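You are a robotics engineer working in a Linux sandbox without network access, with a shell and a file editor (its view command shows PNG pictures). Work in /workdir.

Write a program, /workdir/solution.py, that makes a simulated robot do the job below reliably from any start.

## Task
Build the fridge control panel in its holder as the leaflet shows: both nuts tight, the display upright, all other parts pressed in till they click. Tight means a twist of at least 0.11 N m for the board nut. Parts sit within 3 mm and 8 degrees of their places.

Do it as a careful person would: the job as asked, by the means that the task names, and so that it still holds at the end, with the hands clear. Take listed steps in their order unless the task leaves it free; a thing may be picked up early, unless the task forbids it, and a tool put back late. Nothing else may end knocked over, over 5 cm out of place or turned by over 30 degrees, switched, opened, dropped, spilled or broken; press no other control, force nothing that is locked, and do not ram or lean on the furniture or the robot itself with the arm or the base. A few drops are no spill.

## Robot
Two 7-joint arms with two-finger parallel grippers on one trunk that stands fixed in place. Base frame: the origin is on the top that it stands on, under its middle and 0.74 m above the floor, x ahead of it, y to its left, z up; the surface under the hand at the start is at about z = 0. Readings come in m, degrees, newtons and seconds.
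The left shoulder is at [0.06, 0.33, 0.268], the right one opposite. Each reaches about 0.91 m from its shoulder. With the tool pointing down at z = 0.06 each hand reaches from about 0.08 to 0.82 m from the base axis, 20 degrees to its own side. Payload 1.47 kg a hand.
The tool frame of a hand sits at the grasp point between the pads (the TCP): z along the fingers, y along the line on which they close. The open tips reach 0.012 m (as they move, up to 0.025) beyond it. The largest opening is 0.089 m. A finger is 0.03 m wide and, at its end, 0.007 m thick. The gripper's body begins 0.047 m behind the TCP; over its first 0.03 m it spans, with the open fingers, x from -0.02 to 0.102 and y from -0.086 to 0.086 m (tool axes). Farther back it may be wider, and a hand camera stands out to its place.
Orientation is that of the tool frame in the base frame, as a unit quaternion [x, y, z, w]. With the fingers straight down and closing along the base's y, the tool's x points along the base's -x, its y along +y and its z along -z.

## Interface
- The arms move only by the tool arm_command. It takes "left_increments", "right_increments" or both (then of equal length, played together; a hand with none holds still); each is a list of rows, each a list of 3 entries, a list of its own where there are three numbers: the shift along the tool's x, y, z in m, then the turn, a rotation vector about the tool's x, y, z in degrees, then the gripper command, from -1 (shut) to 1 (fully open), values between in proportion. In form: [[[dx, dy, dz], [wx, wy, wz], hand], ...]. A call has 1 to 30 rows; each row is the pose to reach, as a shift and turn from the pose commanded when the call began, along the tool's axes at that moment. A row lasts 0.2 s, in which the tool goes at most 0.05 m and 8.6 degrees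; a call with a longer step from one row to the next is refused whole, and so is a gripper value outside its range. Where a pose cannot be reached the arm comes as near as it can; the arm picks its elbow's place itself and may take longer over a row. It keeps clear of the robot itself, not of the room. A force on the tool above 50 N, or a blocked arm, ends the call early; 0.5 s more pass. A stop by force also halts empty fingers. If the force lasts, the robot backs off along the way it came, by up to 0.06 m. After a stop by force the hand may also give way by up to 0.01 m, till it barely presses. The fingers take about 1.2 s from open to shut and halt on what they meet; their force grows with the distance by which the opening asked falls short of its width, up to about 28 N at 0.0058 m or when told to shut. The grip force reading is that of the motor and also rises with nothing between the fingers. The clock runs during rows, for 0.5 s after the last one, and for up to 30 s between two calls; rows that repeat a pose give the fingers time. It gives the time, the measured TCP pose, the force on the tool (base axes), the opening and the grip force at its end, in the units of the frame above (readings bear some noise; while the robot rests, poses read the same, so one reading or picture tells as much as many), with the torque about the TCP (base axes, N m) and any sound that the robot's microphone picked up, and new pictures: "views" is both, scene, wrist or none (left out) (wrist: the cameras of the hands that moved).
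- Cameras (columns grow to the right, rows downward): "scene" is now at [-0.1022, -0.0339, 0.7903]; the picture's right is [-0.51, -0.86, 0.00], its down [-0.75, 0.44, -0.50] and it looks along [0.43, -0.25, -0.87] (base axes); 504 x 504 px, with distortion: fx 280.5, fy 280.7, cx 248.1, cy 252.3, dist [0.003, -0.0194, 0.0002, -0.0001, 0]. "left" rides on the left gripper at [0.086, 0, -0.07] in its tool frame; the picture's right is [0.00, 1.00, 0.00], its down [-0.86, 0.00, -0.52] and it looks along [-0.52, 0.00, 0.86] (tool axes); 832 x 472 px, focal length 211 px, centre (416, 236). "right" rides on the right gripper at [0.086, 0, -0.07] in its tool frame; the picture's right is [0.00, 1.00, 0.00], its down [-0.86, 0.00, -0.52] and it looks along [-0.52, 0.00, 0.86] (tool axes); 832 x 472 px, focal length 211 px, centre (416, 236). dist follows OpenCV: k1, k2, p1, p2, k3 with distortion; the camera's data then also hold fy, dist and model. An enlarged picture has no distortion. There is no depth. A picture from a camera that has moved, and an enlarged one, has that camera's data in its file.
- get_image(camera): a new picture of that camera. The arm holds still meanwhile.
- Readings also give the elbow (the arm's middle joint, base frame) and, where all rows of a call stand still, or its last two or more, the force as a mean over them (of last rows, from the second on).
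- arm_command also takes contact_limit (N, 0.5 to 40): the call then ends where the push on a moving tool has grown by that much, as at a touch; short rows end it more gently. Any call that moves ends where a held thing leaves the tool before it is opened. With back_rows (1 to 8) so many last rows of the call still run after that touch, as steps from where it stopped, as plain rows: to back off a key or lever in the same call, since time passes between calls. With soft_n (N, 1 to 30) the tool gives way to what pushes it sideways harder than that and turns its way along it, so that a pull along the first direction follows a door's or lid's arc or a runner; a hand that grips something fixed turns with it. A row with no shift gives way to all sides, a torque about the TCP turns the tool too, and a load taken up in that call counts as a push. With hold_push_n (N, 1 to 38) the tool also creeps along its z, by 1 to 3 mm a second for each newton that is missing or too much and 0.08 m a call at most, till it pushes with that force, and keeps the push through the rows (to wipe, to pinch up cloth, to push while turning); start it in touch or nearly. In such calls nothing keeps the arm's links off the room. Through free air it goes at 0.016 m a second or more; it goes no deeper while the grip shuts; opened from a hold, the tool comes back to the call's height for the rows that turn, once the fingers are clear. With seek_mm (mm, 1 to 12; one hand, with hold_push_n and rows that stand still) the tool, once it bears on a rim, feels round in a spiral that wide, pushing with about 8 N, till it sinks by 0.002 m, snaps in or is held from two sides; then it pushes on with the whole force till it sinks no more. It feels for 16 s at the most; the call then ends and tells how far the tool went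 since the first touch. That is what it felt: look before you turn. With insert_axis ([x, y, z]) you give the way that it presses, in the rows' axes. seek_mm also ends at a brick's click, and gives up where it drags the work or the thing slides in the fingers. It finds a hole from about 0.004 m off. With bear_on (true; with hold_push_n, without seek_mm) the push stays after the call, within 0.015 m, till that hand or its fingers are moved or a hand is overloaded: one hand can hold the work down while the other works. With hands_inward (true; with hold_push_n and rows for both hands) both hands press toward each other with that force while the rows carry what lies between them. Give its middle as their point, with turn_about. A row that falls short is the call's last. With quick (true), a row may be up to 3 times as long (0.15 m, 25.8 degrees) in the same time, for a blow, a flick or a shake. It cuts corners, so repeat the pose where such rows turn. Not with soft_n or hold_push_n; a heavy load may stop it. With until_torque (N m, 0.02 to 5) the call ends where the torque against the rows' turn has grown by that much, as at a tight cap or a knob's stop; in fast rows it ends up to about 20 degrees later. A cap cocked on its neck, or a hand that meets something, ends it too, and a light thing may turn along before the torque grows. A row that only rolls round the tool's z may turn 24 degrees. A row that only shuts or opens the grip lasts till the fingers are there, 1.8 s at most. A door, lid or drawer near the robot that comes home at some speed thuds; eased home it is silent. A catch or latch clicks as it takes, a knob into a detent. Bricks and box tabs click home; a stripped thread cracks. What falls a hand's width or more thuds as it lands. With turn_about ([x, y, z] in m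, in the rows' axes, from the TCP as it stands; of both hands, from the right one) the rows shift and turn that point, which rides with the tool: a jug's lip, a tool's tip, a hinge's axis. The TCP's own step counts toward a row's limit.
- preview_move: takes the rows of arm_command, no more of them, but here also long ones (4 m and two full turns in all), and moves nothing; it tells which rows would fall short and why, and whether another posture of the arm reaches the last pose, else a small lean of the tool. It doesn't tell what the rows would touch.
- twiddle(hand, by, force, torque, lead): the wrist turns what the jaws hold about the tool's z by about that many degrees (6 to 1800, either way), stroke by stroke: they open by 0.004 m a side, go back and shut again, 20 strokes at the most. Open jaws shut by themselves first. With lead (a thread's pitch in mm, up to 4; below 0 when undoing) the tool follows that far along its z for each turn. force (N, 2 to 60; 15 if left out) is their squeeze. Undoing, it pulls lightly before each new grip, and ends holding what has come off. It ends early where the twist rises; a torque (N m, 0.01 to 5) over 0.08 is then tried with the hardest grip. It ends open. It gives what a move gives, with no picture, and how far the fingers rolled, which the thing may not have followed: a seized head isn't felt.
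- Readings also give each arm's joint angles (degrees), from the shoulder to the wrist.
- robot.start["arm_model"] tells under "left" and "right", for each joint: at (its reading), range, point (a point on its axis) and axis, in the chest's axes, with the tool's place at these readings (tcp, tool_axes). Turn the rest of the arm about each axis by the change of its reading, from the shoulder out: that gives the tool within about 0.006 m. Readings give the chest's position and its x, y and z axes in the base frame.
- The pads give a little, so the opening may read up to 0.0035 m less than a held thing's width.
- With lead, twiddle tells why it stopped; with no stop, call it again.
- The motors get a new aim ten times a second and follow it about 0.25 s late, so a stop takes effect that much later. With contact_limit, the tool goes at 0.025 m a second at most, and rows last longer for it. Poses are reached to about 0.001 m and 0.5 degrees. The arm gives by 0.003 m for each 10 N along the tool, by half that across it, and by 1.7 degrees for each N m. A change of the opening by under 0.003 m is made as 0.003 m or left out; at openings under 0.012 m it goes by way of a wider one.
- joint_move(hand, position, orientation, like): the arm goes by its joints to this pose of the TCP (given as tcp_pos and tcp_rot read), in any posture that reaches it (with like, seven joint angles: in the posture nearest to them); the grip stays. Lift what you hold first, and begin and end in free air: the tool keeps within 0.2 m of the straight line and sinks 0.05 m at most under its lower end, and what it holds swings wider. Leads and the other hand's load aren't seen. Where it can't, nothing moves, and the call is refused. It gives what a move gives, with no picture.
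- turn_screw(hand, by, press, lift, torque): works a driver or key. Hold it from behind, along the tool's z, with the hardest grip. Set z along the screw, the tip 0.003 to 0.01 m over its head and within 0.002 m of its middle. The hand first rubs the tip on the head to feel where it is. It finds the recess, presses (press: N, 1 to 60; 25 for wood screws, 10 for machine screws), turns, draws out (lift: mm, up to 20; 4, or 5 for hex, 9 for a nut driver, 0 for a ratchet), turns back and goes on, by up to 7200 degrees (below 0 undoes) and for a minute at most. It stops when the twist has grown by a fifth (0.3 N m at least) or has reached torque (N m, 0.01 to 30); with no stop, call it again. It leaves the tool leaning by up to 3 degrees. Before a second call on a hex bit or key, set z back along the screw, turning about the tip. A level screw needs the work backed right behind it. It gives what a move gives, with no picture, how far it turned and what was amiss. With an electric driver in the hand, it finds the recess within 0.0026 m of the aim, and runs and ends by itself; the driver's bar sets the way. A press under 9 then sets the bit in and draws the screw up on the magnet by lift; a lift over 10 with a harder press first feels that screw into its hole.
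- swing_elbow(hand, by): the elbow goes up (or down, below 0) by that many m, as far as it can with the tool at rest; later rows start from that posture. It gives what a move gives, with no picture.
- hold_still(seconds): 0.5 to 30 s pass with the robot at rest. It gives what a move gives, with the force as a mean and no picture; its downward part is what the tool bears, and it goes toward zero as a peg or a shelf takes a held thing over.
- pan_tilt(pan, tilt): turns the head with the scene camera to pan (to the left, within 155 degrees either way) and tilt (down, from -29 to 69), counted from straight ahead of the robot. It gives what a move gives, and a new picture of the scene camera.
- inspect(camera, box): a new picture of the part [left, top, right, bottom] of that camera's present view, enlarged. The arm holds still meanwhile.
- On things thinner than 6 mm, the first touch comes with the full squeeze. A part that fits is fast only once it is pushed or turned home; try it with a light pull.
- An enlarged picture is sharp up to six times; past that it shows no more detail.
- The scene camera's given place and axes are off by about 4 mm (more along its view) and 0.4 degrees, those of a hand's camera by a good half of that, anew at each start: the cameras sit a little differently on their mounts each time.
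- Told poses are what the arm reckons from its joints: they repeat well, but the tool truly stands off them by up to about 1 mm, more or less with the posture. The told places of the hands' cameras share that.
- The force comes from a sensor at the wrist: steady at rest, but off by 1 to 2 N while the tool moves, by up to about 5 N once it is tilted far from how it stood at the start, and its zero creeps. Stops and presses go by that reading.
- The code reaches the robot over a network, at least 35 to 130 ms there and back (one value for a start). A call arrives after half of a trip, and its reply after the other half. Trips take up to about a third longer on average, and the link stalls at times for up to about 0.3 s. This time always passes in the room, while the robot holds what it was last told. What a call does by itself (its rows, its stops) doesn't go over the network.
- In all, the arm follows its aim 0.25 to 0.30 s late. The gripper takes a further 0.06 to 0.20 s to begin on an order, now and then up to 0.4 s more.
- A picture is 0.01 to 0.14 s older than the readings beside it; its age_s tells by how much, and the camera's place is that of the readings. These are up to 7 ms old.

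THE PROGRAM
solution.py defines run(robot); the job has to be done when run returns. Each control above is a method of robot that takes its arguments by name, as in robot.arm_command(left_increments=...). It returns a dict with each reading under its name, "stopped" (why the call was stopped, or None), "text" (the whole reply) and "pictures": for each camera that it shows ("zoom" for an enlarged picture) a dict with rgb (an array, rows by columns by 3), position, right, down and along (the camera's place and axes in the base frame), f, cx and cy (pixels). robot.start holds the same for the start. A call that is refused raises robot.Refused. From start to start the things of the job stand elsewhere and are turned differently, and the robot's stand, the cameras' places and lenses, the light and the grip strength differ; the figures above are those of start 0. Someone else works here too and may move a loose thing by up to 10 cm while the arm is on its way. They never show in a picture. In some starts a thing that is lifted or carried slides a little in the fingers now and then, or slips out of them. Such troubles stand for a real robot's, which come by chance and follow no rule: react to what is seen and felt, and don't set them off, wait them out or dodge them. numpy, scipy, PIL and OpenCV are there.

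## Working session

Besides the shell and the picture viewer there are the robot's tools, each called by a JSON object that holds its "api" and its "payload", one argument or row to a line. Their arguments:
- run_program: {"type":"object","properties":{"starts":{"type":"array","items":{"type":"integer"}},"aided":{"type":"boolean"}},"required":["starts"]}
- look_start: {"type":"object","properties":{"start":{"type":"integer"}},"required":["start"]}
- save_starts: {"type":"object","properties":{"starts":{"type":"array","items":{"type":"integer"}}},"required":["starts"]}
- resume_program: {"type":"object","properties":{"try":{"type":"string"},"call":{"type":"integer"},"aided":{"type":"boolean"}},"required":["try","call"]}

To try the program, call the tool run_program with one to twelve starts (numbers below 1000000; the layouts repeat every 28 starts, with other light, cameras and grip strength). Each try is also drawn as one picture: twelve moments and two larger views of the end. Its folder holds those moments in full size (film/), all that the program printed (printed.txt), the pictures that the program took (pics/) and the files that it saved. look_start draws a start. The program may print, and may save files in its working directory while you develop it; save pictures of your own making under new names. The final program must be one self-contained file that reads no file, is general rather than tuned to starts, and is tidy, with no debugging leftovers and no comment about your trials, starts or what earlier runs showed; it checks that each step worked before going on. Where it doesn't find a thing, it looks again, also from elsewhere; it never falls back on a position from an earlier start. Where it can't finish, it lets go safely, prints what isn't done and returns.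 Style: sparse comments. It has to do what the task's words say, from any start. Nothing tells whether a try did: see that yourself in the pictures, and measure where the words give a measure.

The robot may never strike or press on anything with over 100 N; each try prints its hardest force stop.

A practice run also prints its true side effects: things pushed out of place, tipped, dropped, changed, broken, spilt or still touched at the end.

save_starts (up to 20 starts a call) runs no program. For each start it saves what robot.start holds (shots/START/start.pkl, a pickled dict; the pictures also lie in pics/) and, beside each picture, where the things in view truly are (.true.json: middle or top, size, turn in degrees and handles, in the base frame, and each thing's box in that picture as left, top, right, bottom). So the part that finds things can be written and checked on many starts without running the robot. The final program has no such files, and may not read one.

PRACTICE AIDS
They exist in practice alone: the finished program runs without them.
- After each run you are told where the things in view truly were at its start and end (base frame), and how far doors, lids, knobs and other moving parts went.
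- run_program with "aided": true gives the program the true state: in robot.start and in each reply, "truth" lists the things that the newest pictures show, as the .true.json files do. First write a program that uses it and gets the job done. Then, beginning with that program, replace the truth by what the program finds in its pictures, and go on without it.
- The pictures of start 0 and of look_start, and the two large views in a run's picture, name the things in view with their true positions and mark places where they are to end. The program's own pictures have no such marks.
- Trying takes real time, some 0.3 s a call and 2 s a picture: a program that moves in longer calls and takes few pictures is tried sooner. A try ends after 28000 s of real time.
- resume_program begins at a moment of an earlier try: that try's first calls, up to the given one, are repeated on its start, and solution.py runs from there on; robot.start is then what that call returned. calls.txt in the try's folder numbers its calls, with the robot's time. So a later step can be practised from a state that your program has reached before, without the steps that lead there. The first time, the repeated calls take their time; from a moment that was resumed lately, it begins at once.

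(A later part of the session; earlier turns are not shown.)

```bash
cd /workdir && cat src/40_bench.py src/14_kinds.py
```

```text
# ---------------------------------------------------------------- getting to know the bench

LOOKOUTS = [  # x, distance from the wall, z, heading, lean
    (0.28, 0.2, 0.28, 180, 0.35), (0.28, 0.5, 0.28, 180, 0.35), (0.41, 0.5, 0.28, 180, 0), (0.41, 0.2, 0.28, 180, 0),
    (0.42, 0.3, 0.22, 90, 0), (0.42, 0.42, 0.22, -90, 0), (0.27, 0.55, 0.22, 90, 0), (0.27, 0.2, 0.22, 0, 0),
    (0.27, 0.4, 0.22, -90, 0)]
FUSE_IN_REST = Pose((0, 0, 11.8 * MM))


class Bench(Pilot):
    """What stands where."""

    def __init__(self, robot):
        super().__init__(robot)
        self.holder, self.board, self.cover, self.fuse_rest, self.fuse, self.display, self.relay, self.buzzer = self.things = [
            Thing(kind) for kind in (HOLDER, BOARD, COVER, FUSE_REST, FUSE, DISPLAY, RELAY, BUZZER)]
        self.nuts, self.caps = [Thing(NUT), Thing(NUT)], [Thing(kind) for kind in CAPS]
        self.things[-1:-1] = self.nuts + self.caps
        self.holder.fitted = True
        self.wall = self.leaflet = self.clutter = None
        self.last_seen = {}
        self.unseen = []  # blocks for what the board has hidden
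        self.ghosts = []  # what was taken for a thing from afar and was none
        self.active = self.left

    @property
    def area(self):
        return (0.03, self.wall + 0.005), (0.64, self.wall + 0.75)

    def furnish(self):
        """Sets the room's blocks; what has not been seen yet counts as taken."""
        self.room = [Block.between((-1, -2, -1), (2, 2, -0.002)), Block.between((-2, -3, -1), (2, self.wall, 2)), *STAND]
        if self.leaflet is None:
            self.room += [Block.between((0.56, -2, 0), (2, 2, 2)), Block.between((0.13, -2, 0), (2, 2, 0.16))]
            return
        beyond = self.area[1][1]
        self.room += [Block.between((-0.215, 0, -0.06), (0.215, 0.31, 0.002), self.leaflet @ LEAFLET_LEAN),
                      Block.between((self.leaflet.p[0] + 0.15, -2, 0), (2, 2, 2)),
                      Block.between((0.15, beyond + 0.02, 0), (2, 2, 0.16)),
                      Block.between((self.leaflet.p[0] - 0.02, beyond - 0.02, 0), (2, 2, 0.3))]

    def prepare(self):
        self.wall = find_wall(self.right.view(self.right.first))
        if self.wall is None:
            self.wall = find_wall(self.right.enlarge((0, 0), (500, 280)))
        if self.wall is None:
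            raise GiveUp('the edge of the bench is not in sight')
        self.furnish()
        for arm in (self.left, self.right):
            arm.tint = bench_tint(arm.view(arm.first), self.wall)
            if not arm.calibrate():
                self.go(arm, [Pose(arm.tool.p + (0, 0.03, 0.02), tool_down(np.pi, (0.4, 0)))])
                if not arm.calibrate():
                    raise GiveUp(f'the {arm.side} camera does not show its fingers')
        self.use(self.right)
        self.survey()

    def park(self, arm):
        ys = (0.33,) if arm is self.left else (self.wall + 0.13, self.wall + 0.18)
        self.go(arm, [Pose((x, y, 0.42), tool_down(np.pi)) for x in (0.33, 0.42) for y in ys])

    def use(self, arm):
        if arm is not self.active:
            self.park(self.active)
            self.active = arm

    def lookouts(self, near=None):
        """Pictures of the bench from above, those from near a pose first."""
        self.use(self.right)
        poses = [Pose((x, self.wall + y, z), tool_down(np.radians(heading), (lean, 0))) for x, y, z, heading, lean in LOOKOUTS]
        if near is not None:
            poses[:4] = sorted(poses[:4], key=lambda pose: np.linalg.norm((pose.p - near.p)[:2]))
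        for pose in poses:
            self.right.set_grip(FULL_OPENING)
            try:
                self.go(self.right, [pose, pose.shifted((0.03, 0, 0.03))])
            except Trouble:
                continue
            yield self.right.enlarge((156, 0), (676, 295)).behind([(Balls(self.left.balls()), Pose())])

    def screened(self, views, margin=4, skip=()):
        """The views without the arms' feet, the leaflet and the things that are known."""
        screens = [(thing.kind.screen(margin), thing.pose) for thing in self.known(skip)]
        screens += [(Shape().solid(circle(0, 0, 140, 12), -1, 20), Pose(arm.chain.shoulder * [1, 1, 0])) for arm in (self.left, self.right)]
        if self.leaflet:
            screens.append((Shape().solid(rectangle(0, 150, 430, 300), 0, 300), self.leaflet))
        return [view.behind(screens) for view in views]

    def detect(self, views, thing, least):
        if thing is self.fuse and self.fuse_rest.pose:
            pose, fit = refine(views, FUSE, self.fuse_rest.pose @ FUSE_IN_REST, 2.5 * MM)
            if fit.score > 0.4 or not thing.strayed:
                thing.pose = pose
                return
        views = self.screened(views, skip=self.things if thing.kind.long else ())
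        for level in (0, 0.02) if thing.strayed and thing.kind.long else [0]:
            found, worth = find(views, thing.forms, *self.area, level)
            if worth > least:
                (thing.kind, thing.pose), least = found, worth

    def detect_on_top(self, views, thing, least):
        """Looks for a small thing on the long ones."""
        long = [other for other in self.known() if other.kind.long]
        views = self.screened(views, skip=long)
        for other in [other for other in long if not other.fitted] + [other for other in long if other.fitted][-1:]:
            corners = other.pose(other.kind.corners(0.03))
            level = other.pose.p[2] + other.kind.height + 6 * MM * (other is self.holder)
            found, worth = find(views, thing.forms, corners.min(0), corners.max(0), level)
            if worth > least:
                (thing.kind, thing.pose), least = found, worth

    def survey(self):
        views = []
        for view in self.lookouts():
            views.append(view)
            if len(views) < 4:
                continue
            if not self.holder.pose:
                self.detect(views, self.holder, 0.25)
                if not self.holder.pose:
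                    continue
            self.leaflet = self.leaflet or find_leaflet(views[2:], self.holder.pose)
            for thing in self.things:
                if not thing.pose:
                    self.detect(views, thing, 0.2 if thing.kind.long else 0.28)
            if self.leaflet and all(thing.pose for thing in self.things):
                break
        if not self.leaflet:
            raise GiveUp('the holder or the leaflet is not in sight')
        self.clutter = Clutter(self.screened(views, 8), *self.area)
        self.unseen = [Block(self.board.pose, np.array([0.15, 0.03, 0.03]))] if self.board.pose else []
        self.furnish()

    def bears(self, thing, foot):
        """Whether there is something at a place on which a thing could lie."""
        blocks = [block for other in self.known([thing]) for block in other.blocks()]
        return foot[2] < 0.015 or block_gaps(np.r_[foot, 0][None], blocks)[0] < 0.008

    def examine(self, thing, near, radius=0.04):
        """Looks round a pose from two places above it; tells whether the thing is there, and notes how it lies."""
        self.use(self.right)
        arm, views = self.right, []
        spot = Pose.flat(*near.p[:2], min(near.p[2], 0.03), 0)
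        poses = [Pose(spot.p + EZ * (height + 0.6 * radius), tool_down(yaw)) @ Pose(-EX * (ahead - 0.45 * radius))
                 for height, ahead in ((0.08, 0.085), (0.13, 0.1), (0.13, 0.04)) for yaw in np.arange(8) * np.pi / 4]
        for _ in range(2):
            with contextlib.suppress(Trouble):
                self.go(arm, poses)
            views.append(arm.look(spot(np.c_[circle(0, 0, 2 * radius + 0.03, 8), np.zeros(8)])).behind(self.ghosts))
            poses = [arm.tool @ Pose(aside) for aside in (0.05 * EY, -0.05 * EY, 0.05 * EX)]
        bases = [other for other in self.things if other.kind.long or other in (thing, self.fuse_rest)]
        found = find_near(self.screened(views, 1, bases), thing.forms, near, radius, lambda foot: self.bears(thing, foot))
        if found:
            thing.kind, thing.pose = found
            if thing.kind.tipping and abs(wrap(thing.pose.yaw - near.yaw)) > np.pi / 2:
                thing.pose = thing.pose @ HALF_TURN
        return bool(found)

    def search(self, thing):
        """Looks for a thing that is not where it was: close round the place where it was lost, then from higher up."""
        near, long = self.last_seen.get(thing), thing.kind.long
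        thing.strayed = True
        if near and not long and self.examine(thing, near, 0.09):
            return
        views, dismissed = [], list(self.ghosts)
        for view in self.lookouts(near):
            views.append(view)
            if thing is self.fuse:
                self.detect(views, self.fuse_rest, 0.35)
            least = 0.4 if len(views) < 4 else 0.2 if len(views) < 8 else 0.12
            for _ in range(2 * (len(views) > long)):
                fresh = [view.behind(dismissed + [(self.clutter, Pose())] * (len(views) < 7 and not long)) for view in views]
                self.detect(fresh, thing, least)
                if not thing.pose and not long and len(views) > 3:
                    self.detect_on_top(fresh, thing, least)
                if not thing.pose:
                    break
                guess, thing.pose = thing.pose, thing.pose if long else None
                if long or self.examine(thing, guess):
                    return
                dismissed.append((thing.kind.screen(4), guess))
        failure, self.ghosts = Trouble if self.ghosts else GiveUp, []
        raise failure(f'the {thing.kind.name} is nowhere to be seen')

    def close_view(self, arm, points, skip):
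        """A picture of points, without what other things hide."""
        near = [thing for thing in self.known(skip) if thing.kind.long or np.linalg.norm(thing.pose.p - points[0]) < 0.2]
        return arm.look(points).behind([(thing.kind.shape, thing.pose) for thing in near])

    def free_spots(self, thing, count):
        """Bare places of the bench near a thing, where the right hand works with ease."""
        low, high = self.area
        spots = ground(np.arange(0.12, 0.48, 0.01), np.arange(low[1] + 0.07, high[1] - 0.05, 0.01), 0).reshape(-1, 3)
        blocks = self.room[1:] + self.unseen + [block for other in self.known([thing]) for block in other.blocks()]
        gaps = np.minimum(self.clutter.gap(spots), block_gaps(np.c_[spots + EZ * MM, np.zeros(len(spots))], blocks))
        gaps -= thing.kind.size[0] * MM / 2
        radius, stretch = (np.linalg.norm((spots - arm.chain.shoulder)[:, :2], axis=1) for arm in (self.right, self.active))
        cost = np.linalg.norm(spots - thing.pose.p, axis=1) + 8 * np.maximum(0.035 - gaps, 0)
        cost += 5 * np.maximum(0.27 - radius, 0) + 5 * np.maximum(stretch - 0.6, 0)
        chosen = []
        for index in np.argsort(cost):
            if len(chosen) < count and gaps[index] > 0.012 and all(np.linalg.norm(spots[index] - spot) > 0.05 for spot in chosen):
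                chosen.append(spots[index])
        return chosen


def hue_of(rgb):
    """Hue in degrees from red toward yellow, and saturation."""
    red, green, blue = np.moveaxis(rgb / (rgb.sum(-1, keepdims=True) + 15), -1, 0)
    across, along = (red + green) / 2 - blue, 0.866 * (red - green)
    return np.degrees(np.arctan2(across, along)), np.hypot(across, along)


def coloured(hue, width, strong, too_strong=9.0):
    def likeness(rgb, _cell):
        found, saturation = hue_of(rgb)
        match = np.exp(-(wrap(found - hue, 360) / width) ** 2 - (saturation / too_strong) ** 4)
        return match * np.clip(1.4 * saturation / strong - 0.4, 0, 1)
    return likeness


def black(rgb, cell):
    light = rgb.mean(2) + 5
    around = cv2.morphologyEx(light, cv2.MORPH_CLOSE, np.ones((int(0.02 / cell) * 2 + 1,) * 2))
    return np.clip(np.log(around / light) / 0.7 - 0.15, 0, 1) * np.clip(2 - hue_of(rgb)[1] / 0.09, 0, 1)


def cream(rgb, _cell):
    hue, saturation = hue_of(rgb)
    return np.clip(saturation * np.sin(np.radians(hue)) / 0.035, -1, 1.3) * np.exp(-(saturation / 0.08) ** 4)


def digits(rgb, cell):
    dark = black(rgb, cell)
    return np.minimum(dark + 2 * cv2.blur(dark, (9, 9)) * coloured(140, 30, 0.08)(rgb, cell), 1)


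def white(rgb, _cell):
    light = rgb.mean(2) + 5
    around = cv2.morphologyEx(light, cv2.MORPH_OPEN, np.ones((7, 7)))
    return np.clip(np.log(light / around) / 0.3, 0, 1) * np.clip(2 - hue_of(rgb)[1] / 0.04, 0, 1)


STANCES = (  # of the hand: lean in degrees and sideways shift in mm; the plainest first
    [(0, 0)], [(25, 0)], [(-20, 0)], [(0, 11), (0, -11)], [(45, 0), (-35, 0)], [(53, 0), (61, 0)])
UPRIGHT, STEEP = STANCES[:1], ([(0, 0)], [(10, 0), (-10, 0)])


@dataclass(frozen=True)
class Grip:
    """The width between the pads, their place along a thing and the height of their tips, in mm.

    heading: 0 across the thing, 90 from end to end. spare: by how much the fingers open wider.
    levels: the hand stays upright, and a thing that lies aslant turns level between the pads.
    stances: those in which the grip is firm.
    """
    width: float
    along: float
    tip: float
    heading: float = 0
    spare: float = 13
    levels: bool = False
    stances: tuple = STANCES


@dataclass(eq=False)
class Kind:
    """A sort of thing; all lengths are in mm.

    turns: in how many ways it looks the same, 0 if round. rim: the wall of a hollow thing.
    propped: it may lie on something, aslant. boxes: their place along it and size, if one box is too coarse.
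    tipping: the grip by which a thing that has fallen over is given a quarter turn.
    """
    name: str
    shape: Shape
    size: tuple
    likeness: object
    turns: int = 0
    grips: list = ()
    rim: float = 0.0
    propped: bool = False
    boxes: tuple = ()
    tipping: Grip = None

    @property
    def long(self):
        return self.size[0] > 100

    @property
    def height(self):
        return self.size[2] * MM

    def corners(self, more=0.0):
        length, width = np.array(self.size[:2]) * MM / 2 + more
        return np.array(list(itertools.product((-length, length), (-width, width), (0, self.height))))

    def screen(self, more):
        return Shape().solid(rectangle(0, 0, self.size[0] + 2 * more, self.size[1] + 2 * more), -1, self.size[2] + more / 2)


def quarter_turns(kind, count):
    """How a thing stands on the bench after quarter turns, each of which takes its +x side down."""
    R = turn(EY * count * np.pi / 2)
    return Pose(EZ * (np.abs(R[2]) @ kind.size) * MM / 2, R) @ Pose(-EZ * kind.height / 2)


def fallen(kind, count):
    """A small thing that has gone over its long edge: by two quarter turns it is upside down, by three on its side."""
    across = Pose(R=turn(EZ * np.pi / 2))
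    frame = quarter_turns(replace(kind, size=np.abs(across.R) @ kind.size), count) @ across
    length, width, height = np.abs(frame.R) @ kind.size
    turns, tipping = (kind.turns and max(kind.turns, 2), (0, height - 5.5)) if count == 2 else (1, (5.5 - length / 2, height / 2))
    return Kind(kind.name, Shape(kind.shape.spacing).add(kind.shape, frame).done(), (length, width, height), kind.likeness,
                turns, [Grip(width, 0, height / 2 - 3.5), Grip(length, 0, height / 2 - 3.5, 90)], tipping=Grip(width, *tipping))


HOLDER = Kind('holder', holder_shape(), (342, 78, 20), coloured(50, 20, 0.07, 0.2), 1, rim=8,
              boxes=((0, 342, 78, 20), (0, 310, 47, 26), (0, 380, 22, 5), (-138, 6, 6, 39), (138, 6, 6, 39)))
BOARD_GRIPS = [  # by the display's socket, the relay's socket, the switches and their stems
    Grip(30.1, 4, 3), Grip(26.1, -62, 3, stances=STEEP),
    Grip(11.5, 65, 3, stances=UPRIGHT), Grip(11.5, 91, 3, stances=UPRIGHT), Grip(11.5, 78, 3, stances=STEEP),
    Grip(5, 65, 12, levels=True, stances=UPRIGHT), Grip(5, 91, 12, levels=True, stances=UPRIGHT),
    Grip(5, 52, 12, levels=True), Grip(5, 104, 12, levels=True)]
BOARD = Kind('board', board_shape(), (300, 42, 2), coloured(177, 22, 0.1), 1, BOARD_GRIPS,
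             propped=True, boxes=((0, 300, 42, 2), (78, 64, 12, 26), (-98, 41, 14, 14), (-18, 114, 30, 7)))
COVER = Kind('cover', cover_shape(), (320, 56, 34), cream, 1, [Grip(56, along, 21) for along in (0, -70, 70)])
FUSE_REST = Kind('fuse rest', fuse_rest_shape(), (50, 30, 14), coloured(50, 20, 0.07, 0.18), 2, boxes=((0, 50, 30, 3), (0, 32, 22, 14)))
FUSE = Kind('fuse', fuse_shape(), (32, 6.2, 6), white, 2, [Grip(6.2, 0, -0.5), Grip(32, 0, -0.5, 90)])
DISPLAY = Kind('display', display_shape(), (48, 24, 18), digits, 1, [Grip(24, 0, 8), Grip(48, 0, 8, 90)])
RELAY = Kind('relay', relay_shape(), (20, 20, 18), coloured(-104, 9, 0.2), 4, [Grip(20, 0, 8)])
BUZZER = Kind('buzzer', round_shape(16, 17, -BRIGHT, 0.35), (16, 16, 17), black, 0, [Grip(16, 0, 8)])
NUT = Kind('nut', nut_shape(), (20, 20, 11), coloured(71, 9, 0.2), 0, [Grip(20, 0, 3)])
CAPS = [Kind(f'{name} cap', round_shape(15, 15.3, colour, 0), (15, 15, 16), likeness, 0, [Grip(15, 0, 8.5)])
        for name, colour, likeness in (('orange', ORANGE, coloured(52, 11, 0.25)), ('blue', BLUE, coloured(-117, 9, 0.2)),
                                       ('green', GREEN, coloured(150, 18, 0.16)))]
FORMS = {kind.name: (kind, fallen(kind, 3), fallen(kind, 2)) for kind in (DISPLAY, RELAY, BUZZER, NUT, *CAPS)}
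PROPPED_COVER = replace(COVER, propped=True)
PLATE, LEAFLET = plate_shape(), leaflet_shape()
STUD = Shape(1.0).prism(circle(0, 0, 5.1, 24), 0, 10.3, -GREEN, foot=False, bevel=0.2).done()
STEM = Shape(1.0).patch(circle(0, 0, 5, 24), 0, BRIGHT).done()
NUT_PAIR = Shape(1.0).add(NUT.shape, Pose((STUDS[0] * MM, 0, 28.5 * MM))).add(NUT.shape, Pose((STUDS[1] * MM, 0, 28.5 * MM))).done()
HALF_TURN = Pose(R=turn(EZ * np.pi))
```

```bash
cd /workdir && cat dev/spy.py dev/rp.py dev/cw4.py; diff keep/033/src/12_shapes.py src/12_shapes.py; wc runs/035_start249/trace.txt
```

```text
# ---- dev trace
import sys as _sys, time as _time
np.set_printoptions(precision=1,suppress=True,linewidth=200)
_TR=open('trace.txt','w'); _S={'b':None,'truth':[],'n':0,'t':0}
_NAMES={'holder':'panel back plate','board':'circuit board','cover':'panel cover','display':'number display','nut':'board nut','orange cap':'orange key cap','blue cap':'blue key cap','green cap':'green key cap'}
def _say(*a): print(f"{_S['n']:4d} t{_S['t']:.0f}",*a,file=_TR,flush=True)
def _truth(kind,pose):
    ts=[t for t in _S['truth'] if t['name']==_NAMES.get(kind.name,kind.name)]
    if not ts: return ''
    c=pose((0,0,.013 if kind is BOARD else kind.height/2)); t=min(ts,key=lambda t:np.linalg.norm(c-t['centre']))
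    ey=wrap(np.degrees(pose.yaw)-t['yaw'],360/kind.turns) if kind.turns and 'yaw' in t else 0
    return f" TRUE err{(c-t['centre'])*1e3} yaw{ey:.1f} tilt{t.get('tilt')} z{t.get('foot_top_z')}"
_call=Link.call
def _c(s,name,**k):
    _S['n']+=1
    if _S['n']>_S.get('calls',1400) or _S['t']>_S.get('secs',2600): raise SystemError('dev budget')
    try: r=_call(s,name,**k)
    except Refusal as e: _say('REFUSED',str(e)[:300]); raise
    _S['t']=r.get('time',_S['t'])
    if r.get('truth'): _S['truth']=r['truth']
    if r.get('stopped') and 'as was asked' not in r['stopped'] and 'torque grew' not in r['stopped']: _say('STOP',name,r['stopped'][:200])
    if r.get('heard'): _say('HEARD',r['heard'])
    for l in r.get('text','').split('\n'):
        if any(w in l for w in ('leant','fell short','falls short','out of reach','bumped','touched','slid','slip')): _say('TEXT',l[:200])
    return r
Link.call=_c
_fp=fit_pose
def fit_pose(views,shape,pose,*a,**k):
    p,f=_fp(views,shape,pose,*a,**k); who=_sys._getframe(1).f_code.co_name
    if who in ('measure_plate','measure_base','aim'):
        kind=[q for q in (BOARD,COVER,FUSE,DISPLAY,RELAY,BUZZER,NUT,*CAPS) if q.shape is shape]; d=pose.step_to(p)
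        _say('  fit',who,kind[0].name if kind else 'pin/plate',f's{f.score:.2f} n{f.count} d{d[:3]@Pose.flat(0,0,0,pose.yaw).R*1e3} r{np.degrees(d[3:]@Pose.flat(0,0,0,pose.yaw).R)}',_truth(kind[0],p) if kind else '')
    return p,f
def _wrap(cls,name,show):
    f=getattr(cls,name)
    def g(s,*a,**k):
        try: r=f(s,*a,**k)
        except Exception as e:
            if not getattr(e,'_said',0): e._said=1; _say('RAISE',name,type(e).__name__,e)
            raise
        if show: _say(name,show(s,r,*a))
        return r
    setattr(cls,name,g)
_bf=best_fit
def _form(k): return ('','/lying','/inverted')[FORMS[k.name].index(k)] if k.name in FORMS else ''
def best_fit(views,guesses,slack):
    kind,p,f=_bf(views,guesses,slack); who=_sys._getframe(1).f_code.co_name
    if who not in('find','find_near'): _say('  best',who,kind.name+_form(kind),f's{f.score:.2f} m{f.share(MARK):.2f} n{f.count} d{(p.p-guesses[0][1].p)*1e3} tilt{np.degrees(p.tilt):.1f}',_truth(kind,p))
    return kind,p,f
_rf=refine
def refine(views,kind,pose,slack):
    p,f=_rf(views,kind,pose,slack)
    if _sys._getframe(1).f_code.co_name in('confirm','fell_home','centre_fuse'): _say('  refine',kind.name,f's{f.score:.2f} n{f.count} d{(p.p-pose.p)*1e3} tilt{np.degrees(p.tilt):.1f}',_truth(kind,p))
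    return p,f
_wrap(Bench,'survey',lambda s,r:' '.join(f"{t.kind.name}{t.pose.p*1e3 if t.pose else None}" for t in s.things)+f' wall{s.wall:.3f} leaflet{s.leaflet.p*1e3}')
_wrap(Bench,'search',lambda s,r,t,*a:f'{t.kind.name}{_form(t.kind)} {t.pose.p*1e3}'+_truth(t.kind,t.pose))
_wrap(Handler,'take',lambda s,r,t,*a:f'== {t.kind.name} {s.active.side} g{t.grip.width:.0f}@{t.grip.along},{t.grip.heading},{t.grip.spare} o{s.active.opening*1e3:.1f} lean{180-np.degrees(s.active.tool.tilt):.0f} q{np.degrees(s.active.joints).round()}')
_wrap(Handler,'put_down',lambda s,r,*a:'')
_wrap(Handler,'recover',None)
_wrap(Builder,'touch',lambda s,r,*a:f'{r*1e3:.1f}')
_wrap(Builder,'push',lambda s,r,*a:f"{r} {a}")
_wrap(Builder,'screw',lambda s,r,*a:f"{r}")
_wrap(Builder,'fit',None)
_wrap(Builder,'measure_hold',lambda s,r,*a:f'{s.held.kind.name} s{s.hold_score:.2f} hold{s.hold.p*1e3}'+_truth(s.held.kind,r))
_ex=Bench.examine; _EX=[]
def _examine(s,t,near,radius=.04):
    import pickle
    known=[(i,FORMS[o.kind.name].index(o.kind) if o.kind.name in FORMS else 0,o.pose and (o.pose.p,o.pose.R),o.fitted,o.strayed) for i,o in enumerate(s.things)]
    t0=_time.process_time(); r=_ex(s,t,near,radius); _EX.append((_S['n'],s.things.index(t),(near.p,near.R),radius,known)); pickle.dump(_EX,open('ex.pkl','wb'))
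    _say('examine',radius,f'{_time.process_time()-t0:.0f}s',f'{t.kind.name}{_form(t.kind)} {t.pose.p*1e3}'+_truth(t.kind,t.pose) if r else 'NO'+_truth(t.kind,near)); return r
Bench.examine=_examine
def print(*a,file=None,flush=None,_p=print):
    _p(*a,file=file or (_TR if 'again' in str(a[0]) else None),flush=True)
_wrap(Builder,'fell_home',lambda s,r,t:r)
_wrap(Handler,'tip_over',lambda s,r,t:_form(t.kind))
_wrap(Builder,'build',None)
_wrap(Arm,'sink',lambda s,r,*a:f"{r*1e3:.1f} of {a[0]*1e3:.0f} F{s.reading('contact_force')}")
_st=Builder.stroke
def _stroke(s,end,pace,torque,*a):
    sweep=SWEEP; r=_st(s,end,pace,torque,*a); b=_S.get('turn',0); _S['turn']=b+sweep; m=s.active.reading('moment')[2]; z=''
    if _S['truth'] and (r or pace<5 or b//1000!=(b+sweep)//1000):
        s.active.look(s.active.tool(NUT.corners(.02))); z=min((t for t in _S['truth'] if t['name']=='board nut'),key=lambda t:np.linalg.norm(s.active.tool.p-t['centre']),default={}); z=(z.get('foot_top_z'),z.get('tilt'),z.get('yaw'))
    if r or pace<5 or z: _say('stroke',pace,torque,r,'sum',_S['turn'],'Mz',m,z)
    return r
Builder.stroke=_stroke
_sc=Builder.screw
def _screw(s,*a): _S['turn']=0; return _sc(s,*a)
Builder.screw=_screw
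# replay helper: B,L=replay('019_start2') runs prepare() on the logged replies; view(B,L,k) gives the view of call k
from common import *
class Fake:
    class Refused(Exception): pass
    def __init__(s,L): s.L=L; s.start=L[0][2]; s.k=0
    def __getattr__(s,n):
        def g(**kw):
            if n=='inspect':
                s.k+=1
                while s.L[s.k][0]!='inspect': s.k+=1
                last=[r for _,_,r in s.L[:s.k] if 'right_tcp_pos' in r][-1]
                return {**last,**s.L[s.k][2]}
            j=s.k+1
            while s.L[j][0]!='inspect': j+=1
            return {**[r for _,_,r in s.L[:j] if 'right_tcp_pos' in r][-1],'stopped':None}
        return g
def replay(d):
    f=f'/tmp/rp_{d}.pkl'; L=loadlog('/workdir/runs/'+d)
    for c,p in L[0][2]['pictures'].items():
        if 'rgb' not in p: p['rgb']=np.asarray(Image.open(glob.glob(f'/workdir/runs/{d}/pics/*_{c}.png')[0]).convert('RGB')) if glob.glob(f'/workdir/runs/{d}/pics/*_{c}.png') else np.zeros((472,832,3),np.uint8)
    B=Builder(Fake(L)); B.go=lambda *a:None
    B.prepare()
    return B,L
def view(B,L,k):
    while L[k][0]!='inspect': k-=1
    B.link.readings.update([r for _,_,r in L[:k] if 'right_tcp_pos' in r][-1])
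    return getattr(B,L[k][1]['camera']).view(L[k][2]['pictures']['zoom'])
def truth(L,k,name):
    return [t for t in [r for _,_,r in L[:k+1] if r.get('truth')][-1]['truth'] if t['name']==name]
# errors against the truth in tool axes: hold, base, pin
import sys,glob,re,pickle,numpy as np
from scipy.spatial.transform import Rotation as Ro
np.set_printoptions(precision=2,suppress=True,linewidth=200)
for kind in ('cap','display','buzzer','relay','nut'):
  R=[]
  for pre in sys.argv[1:]:
   for d in sorted(glob.glob(f'runs/{pre}*')):
    L=pickle.load(open(d+'/log.pkl','rb')); cur=None
    def tool(k):
        while 'right_tcp_pos' not in L[k][2]: k-=1
        r=L[k][2]; return np.array(r['right_tcp_pos']),Ro.from_quat(r['right_tcp_rot']).as_matrix()
    S=None
    for l in open(d+'/trace.txt'):
        e=re.search(r'TRUE err\[(.*?)\]',l)
        if e: e=np.array(e[1].split(),float)@tool(int(l.split()[0]))[1]
        if 'best sight' in l: S=e
        m=re.search(r'take == (.*?) (right|left)',l)
        if m:
            cur=dict(H=[],B=[],S=S,h=None) if kind in m[1] else None
            if cur: R.append(cur)
        if cur is None or e is None: continue
        if 'measure_hold' in l: cur['H'].append(e); cur['h']=np.array(re.search(r'hold\[(.*?)\]',l)[1].split(),float)
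        if 'measure_base' in l: cur['B'].append(e)
  R=[r for r in R if len(r['H'])>1 and len(r['B'])>1 and r['S'] is not None]
  H,B,S,h=(np.array([np.mean(r[k][1:] if k=='B' else r[k],0) if k in 'HB' else r[k] for r in R]) for k in ('H','B','S','h'))
  D=H-B
  print(kind,len(R),'sight',S.mean(0),S.std(0),'hold',H.mean(0),H.std(0),'base',B.mean(0),B.std(0))
  print('    hold-base',D.mean(0),D.std(0),' h mean/std',h[:,0].mean().round(2),h[:,0].std().round(2),' slope',np.polyfit(h[:,0],D[:,0],1),'resid',np.std(D[:,0]-np.polyval(np.polyfit(h[:,0],D[:,0],1),h[:,0])).round(2))
51,53c51,53
<     shape.socket(rectangle(-62, 0, 21.3, 21.3), rectangle(-62, 0, 26.1, 26.1), 2, 7, MARK)
<     shape.socket(circle(-32, 0, 17.2, 24), circle(-32, 0, 23.4, 24), 2, 7, MARK)
<     shape.socket(rectangle(12, 0, 49.3, 25.3), rectangle(12, 0, 54.1, 30.1), 2, 7)
---
>     shape.socket(rectangle(-62, 0, 21.3, 21.3), rectangle(-62, 0, 26.1, 26.1), 2, 7.3, MARK)
>     shape.socket(circle(-32, 0, 17.2, 24), circle(-32, 0, 23.4, 24), 2, 7.3, MARK)
>     shape.socket(rectangle(12, 0, 49.3, 25.3), rectangle(12, 0, 54.1, 30.1), 2, 7.3)
83c83
<     shape.patch(rectangle(12, 0, 48.5, 25.5), 33.8, -BRIGHT)
---
>     shape.patch(rectangle(12, 0, 48.5, 25.5), 33, -BRIGHT)
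85c85
<         shape.patch(circle(x, 0, 17.1, 24), 33.8, -BRIGHT, MARK)
---
>         shape.patch(circle(x, 0, 17.1, 24), 33, -BRIGHT, MARK)
  414  6049 34370 runs/035_start249/trace.txt
```

```bash
cd /workdir && cat src/10_fit.py
```

```text
# ---------------------------------------------------------------- edge models and their fit to pictures

BRIGHT = np.array([1, 1, 1]) / 3
RED = np.array([1, -0.5, -0.5])
GREEN = np.array([-0.5, 1, -0.5])
BLUE = np.array([-0.7, -0.3, 1])
YELLOW = np.array([0.5, 0.5, -1])
ORANGE = np.array([1, 0, -1])
ANY = np.zeros(3)


def rectangle(x, y, length, width):
    return np.array([x, y]) + np.array([[-1, -1], [1, -1], [1, 1], [-1, 1]]) * [length / 2, width / 2]


def circle(x, y, diameter, corners=36):
    angle = np.arange(corners) * 2 * np.pi / corners
    return np.array([x, y]) + np.c_[np.cos(angle), np.sin(angle)] * diameter / 2


def side_normals(polygon):
    return np.cross(unit(np.c_[np.roll(polygon, -1, 0) - polygon, np.zeros(len(polygon))]), EZ)


class Shape:
    """Edges and hiding solids of a thing, given in mm.

    Each edge point has a tangent, a direction that points into the thing, the colour that grows
    in that direction, and the normals of the two faces that meet there.
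    """

    def __init__(self, spacing=2.0):
        self.spacing = spacing
        self.rows = []
        self.solids = []

    def line(self, a, b, inward, colour=ANY, faces=(EZ, EZ), outline=False, tag=0):
        a, b = np.asarray(a, float), np.asarray(b, float)
        count = max(1, int(round(np.linalg.norm(b - a) / self.spacing)))
        for share in (np.arange(count) + 0.5) / count:
            self.rows.append(np.r_[(a + share * (b - a)) * MM, unit(b - a), inward, colour, *faces, outline, tag])
        return self

    def patch(self, polygon, z, colour=ANY, tag=0):
        """A flat mark; its corners run counter-clockwise."""
        for a, b in zip(polygon, np.roll(polygon, -1, 0)):
            self.line(np.r_[a, z], np.r_[b, z], np.cross(EZ, unit(np.r_[b - a, 0])), colour, tag=tag)
        return self

    def solid(self, polygon, low, high, bevel=0.0):
        out = side_normals(polygon)
        offsets = np.r_[(out[:, :2] * polygon).sum(1), high, -low] - bevel
        self.solids.append((np.vstack([out, EZ, -EZ]), offsets * MM))
        return self

    def prism(self, polygon, low, high, colour=ANY, foot=True, creases=False, bevel=0.0, tag=0):
        """A convex upright solid: its outline in its colour, and its inner edges if asked."""
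        out = side_normals(polygon)
        for a, b, side, before in zip(polygon, np.roll(polygon, -1, 0), out, np.roll(out, 1, 0)):
            corner = (side + before) * (1 - side @ before)
            edges = [(np.r_[a, high], np.r_[b, high], EZ, side + EZ), (np.r_[a, low], np.r_[a, high], before, corner),
                     (np.r_[a, low], np.r_[b, low], -EZ, side - EZ)]
            for start, end, face, outward in edges[:2 + foot]:
                self.line(start - bevel * outward, end - bevel * outward, -side - face, colour, (side, face),
                          not (creases and face is EZ), tag)
        return self.solid(polygon, low, high, bevel)

    def socket(self, inner, outer, low, high, tag=0):
        """A pale rim."""
        self.patch(outer, high, ANY, tag).patch(inner, high, -BRIGHT, tag)
        step = max(1, len(inner) // 8)
        for k in range(0, len(inner), step):
            self.solid(np.array([inner[k - step], outer[k - step], outer[k], inner[k]]), low, high)
        return self

    def add(self, other, pose=Pose()):
        for row in other.rows:
            vectors = row[:18].reshape(6, 3) @ pose.R.T
            self.rows.append(np.r_[vectors[0] + pose.p, *vectors[1:3], row[9:12], *vectors[4:], row[18:]])
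        self.solids += [(normals @ pose.R.T, offsets + normals @ pose.R.T @ pose.p) for normals, offsets in other.solids]
        return self

    def done(self):
        rows = np.array(self.rows)
        self.points, self.tangents, self.inward, self.colour, self.face_a, self.face_b = np.split(rows[:, :18], 6, 1)
        self.outline, self.tag = rows[:, 18] > 0, rows[:, 19].astype(int)
        return self

    def hides(self, eye, points, slack=0.6 * MM):
        hidden = np.zeros(len(points), bool)
        rays = points - eye
        end = 1 - slack / np.linalg.norm(rays, axis=1)
        for normals, offsets in self.solids:
            rate = rays @ normals.T
            rate[np.abs(rate) < 1e-12] = 1e-12
            at = (offsets - 0.15 * MM - normals @ eye) / rate
            enter = np.where(rate < 0, at, 0).max(1)
            leave = np.where(rate > 0, at, 1).min(1)
            hidden |= enter < np.minimum(leave, end)
        return hidden

    def seen_from(self, eye):
        """Indices of the edge points in sight, and their colours."""
        rays = eye - self.points
        a, b = (rays * self.face_a).sum(1) > 0, (rays * self.face_b).sum(1) > 0
        index = np.flatnonzero((a != b) | (a & b & ~self.outline))
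        index = index[~self.hides(eye, self.points[index])]
        crease = (a & b & (self.face_a != self.face_b).any(1))[index]
        return index, np.where(crease[:, None], 0, self.colour[index])


class Balls:
    """Balls that hide what lies behind them."""

    def __init__(self, balls):
        self.balls = balls

    def hides(self, eye, points):
        length = np.linalg.norm(points - eye, axis=1)
        rays, hidden = (points - eye) / length[:, None], np.zeros(len(points), bool)
        for centre, radius in zip(self.balls[:, :3] - eye, self.balls[:, 3]):
            along = rays @ centre
            hidden |= (centre @ centre - along ** 2 < radius ** 2) & (along > 0) & (along < length)
        return hidden


def camera_pose(picture):
    axes = np.c_[picture['right'], picture['down'], picture['along']]
    return Pose(picture['position'], Rotation.from_matrix(axes).as_matrix())


class View:
    """A picture with the corrected pose of its camera, and the shapes that hide parts of it."""

    def __init__(self, picture, mount=np.zeros(6), tint=np.ones(3), tool=None, screens=()):
        self.told = camera_pose(picture)
        self.camera = self.mounted(mount)
        self.f = picture['f']
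        self.centre = np.array([picture['cx'], picture['cy']]) - 0.5
        self.tool, self.screens = tool, list(screens)
        self.rgb = picture['rgb']
        self.size = np.array(self.rgb.shape[1::-1])
        self.image = cv2.GaussianBlur((self.rgb / tint).astype(np.float32), (0, 0), 0.8)

    def mounted(self, mount):
        return self.told @ Pose().nudged(mount[:6])

    def behind(self, screens):
        view = copy.copy(self)
        view.screens = self.screens + list(screens)
        return view

    def project(self, points, camera=None):
        camera = camera or self.camera
        local = (np.asarray(points) - camera.p) @ camera.R
        return self.centre + self.f * local[..., :2] / np.maximum(local[..., 2:], 1e-4)

    def shows(self, points, border=3):
        points = np.asarray(points)
        pixels = self.project(points)
        seen = ((pixels > border) & (pixels < self.size - border)).all(-1)
        for shape, pose in self.screens:
            back = pose.inv()
            seen[seen] = ~shape.hides(back(self.camera.p), back(points[seen]))
        return seen

    def sample(self, pixels):
        flat = np.asarray(pixels, np.float32).reshape(len(pixels), -1, 2)
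        values = cv2.remap(self.image, flat, None, cv2.INTER_LINEAR, borderMode=cv2.BORDER_REPLICATE)
        return values.reshape(*np.shape(pixels)[:-1], 3)


def grey_tint(pixels):
    """The colour cast, from pixels of which most are grey."""
    shares = (pixels + 1) / (pixels + 1).mean(1, keepdims=True)
    tint = np.median(shares, 0)
    for width in (0.1, 0.05, 0.03):
        weight = np.exp(-((shares - tint) ** 2).sum(1) / width ** 2) + 1e-12
        tint = weight @ shares / weight.sum()
    return tint


class Sighting:
    """The edge points of one shape in one view, and the picture's contrast across each of them."""

    def __init__(self, view, shape, place, x, reach):
        self.view, self.place = view, place
        pose, camera = place(x, view)
        index, colour = shape.seen_from(pose.inv()(camera.p))
        keep = view.shows(pose(shape.points[index]))
        self.index, colour = index[keep], colour[keep]
        self.points, self.tag = shape.points[self.index], shape.tag[self.index]
        self.origin = self.pixels(x)
        along = unit(view.project(pose(self.points + 0.2 * MM * shape.tangents[self.index]), camera) - self.origin + 1e-9)
        inward = view.project(pose(self.points + 0.2 * MM * shape.inward[self.index]), camera) - self.origin
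        self.normal = along[:, ::-1] * [1, -1]
        self.normal *= np.where((self.normal * inward).sum(1) < 0, -1, 1)[:, None]
        self.pixel = np.maximum((pose(self.points) - camera.p) @ camera.R[:, 2], 0.02) / view.f
        self.steps = int(np.clip(reach / self.pixel.min(), 2, 90)) + 3 if len(self.index) else 3
        self.contrast = np.zeros((len(self.index), 2 * self.steps - 1))
        if len(self.index):
            self.contrast = self.profile(along, colour, shape.spacing * MM)

    def profile(self, along, colour, spacing):
        across = np.arange(-self.steps, self.steps + 1)[:, None, None] * self.normal[:, None, None]
        width = np.clip(0.4 * spacing / self.pixel, 0.7, 4)[:, None] * np.linspace(-1, 1, 5)
        spots = self.origin[:, None, None] + across + (width[..., None] * along[:, None])[:, None]
        values = self.view.sample(spots).mean(2)
        level = cv2.blur(values.mean(2), (9, 1))[:, 1:-1] + 25
        slope = (values[:, 2:] - values[:, :-2]) / level[..., None]
        signed = (slope * colour[:, None]).sum(2)
        return np.where(colour.any(1)[:, None], np.maximum(signed, 0), np.sqrt((slope ** 2).mean(2)))

    def pixels(self, x):
        pose, camera = self.place(x, self.view)
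        return self.view.project(pose(self.points), camera)

    def offsets(self, x):
        return ((self.pixels(x) - self.origin) * self.normal).sum(1)

    def slopes(self, x):
        here = self.offsets(x)
        return np.array([self.offsets(x + step) - here for step in np.eye(len(x)) * 1e-5]).T / 1e-5

    def support(self, offsets, blur):
        votes = self.contrast / (self.contrast + 0.06)
        votes = cv2.GaussianBlur(votes.astype(np.float32), (0, 1), blur, sigmaY=1e-3)
        column = np.clip(np.rint(offsets).astype(int) + self.steps - 1, 0, votes.shape[1] - 1)
        return votes[np.arange(len(votes)), column].sum(-1)

    def peaks(self, reach):
        """Offset of the nearest clear edge from each point, and a weight for it."""
        at = np.arange(self.contrast.shape[1]) - self.steps + 1
        c = self.contrast
        top = np.pad((c[:, 1:-1] >= c[:, :-2]) & (c[:, 1:-1] > c[:, 2:]), ((0, 0), (1, 1)))
        width = np.maximum(reach / self.pixel, 1.5)[:, None]
        best = np.clip((top * c * np.exp(-(at / width) ** 2)).argmax(1), 1, len(at) - 2)
        rows = np.arange(len(c))
        left, middle, right = c[rows, best - 1], c[rows, best], c[rows, best + 1]
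        shift = np.clip(0.5 * (left - right) / np.minimum(left - 2 * middle + right, -1e-6), -0.5, 0.5)
        return at[best] + shift, top[rows, best] * middle ** 2 / (middle ** 2 + 0.04 ** 2)


@dataclass
class Fit:
    x: np.ndarray
    score: float
    count: int
    sightings: list
    hits: list

    def share(self, tag):
        """How well the edges with a tag fit; middling if they are out of sight."""
        hits = np.concatenate([hit[s.tag == tag] for s, hit in zip(self.sightings, self.hits)] + [[]])
        return hits.mean() if len(hits) else 0.6


def fit_edges(items, x, spread, search=None, reach=(1.2 * MM, 0.7 * MM, 0.5 * MM)):
    """Fits parameters x so that shapes lie on the edges of pictures.

    items: (view, shape, place), where place(x, view) gives the poses of shape and camera.
    spread: how far each parameter may be off. search: (span, step) of each, for a first grid search.
    """
    prior = np.array(x, float)
    x = prior.copy()

    def sight(far):
        return [s for s in (Sighting(*item, x, far) for item in items) if len(s.index)]

    if search is not None:
        axes = [np.linspace(-span, span, 2 * int(round(span / step)) + 1) for span, step in search]
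        grid = np.array(list(itertools.product(*axes)))
        votes = np.zeros(len(grid))
        for probe, item in ((Sighting(*item, x, 0), item) for item in items):
            if len(probe.index):
                slopes = probe.slopes(x)
                far = (np.abs(slopes) @ [span for span, _ in search] * probe.pixel).max()
                blur = max(0.35 * np.median(np.abs(slopes) @ [step * (span > 0) for span, step in search]), 0.6)
                sighting = Sighting(*item, x, far)
                for part in np.array_split(np.arange(len(grid)), len(grid) // 1500 + 1):
                    votes[part] += sighting.support(grid[part] @ slopes.T, blur)
        x = x + grid[np.argmax(votes * (1 - 0.02 * ((grid / spread) ** 2).mean(1)))]
    sightings, hits = [], []
    for far in reach:
        sightings = sight(far)
        if not sightings:
            return Fit(x, 0.0, 0, [], [])
        found, strength = (np.concatenate(v) for v in zip(*(s.peaks(far) for s in sightings)))
        pixel = np.concatenate([s.pixel for s in sightings])
        noise = np.maximum(0.3 * far / pixel, 0.6)
        slopes = np.vstack([s.slopes(x) for s in sightings])
        step = np.zeros(len(x))
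        for _ in range(6):
            miss = found - slopes @ step
            weight = 0.3 * strength / (noise ** 2 + miss ** 2) * noise ** 2 / (noise ** 2 + 0.25 * miss ** 2)
            normal = slopes.T @ (weight[:, None] * slopes) + np.diag(1 / np.square(spread))
            step = np.linalg.solve(normal, slopes.T @ (weight * found) + (prior - x) / np.square(spread))
        x = x + step
        hit = strength * (np.abs(found - slopes @ step) < np.maximum(0.45 * MM / pixel, 1.2))
        hits = np.split(hit, np.cumsum([len(s.index) for s in sightings])[:-1])
    return Fit(x, float(hit.mean()), len(hit), sightings, hits)


FLAT = (0, 1, 5)
LEVEL = (0, 1, 2, 5)
FREE = (0, 1, 2, 3, 4, 5)


def fit_pose(views, shape, pose, free=FLAT, spread=(0.01, 0.01, 0.2), search=None, frame=None, **more):
    """Fits a pose, which moves along and about the free axes of a frame (the base, if none)."""
    frame = frame or Pose()
    local = frame.inv() @ pose

    def posed(x):
        step = np.zeros(6)
        step[list(free)] = x
        return frame @ local.nudged(step)

    items = [(view, shape, lambda x, view: (posed(x), view.camera)) for view in views]
    fit = fit_edges(items, np.zeros(len(free)), np.array(spread), search, **more)
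    return posed(fit.x), fit
```

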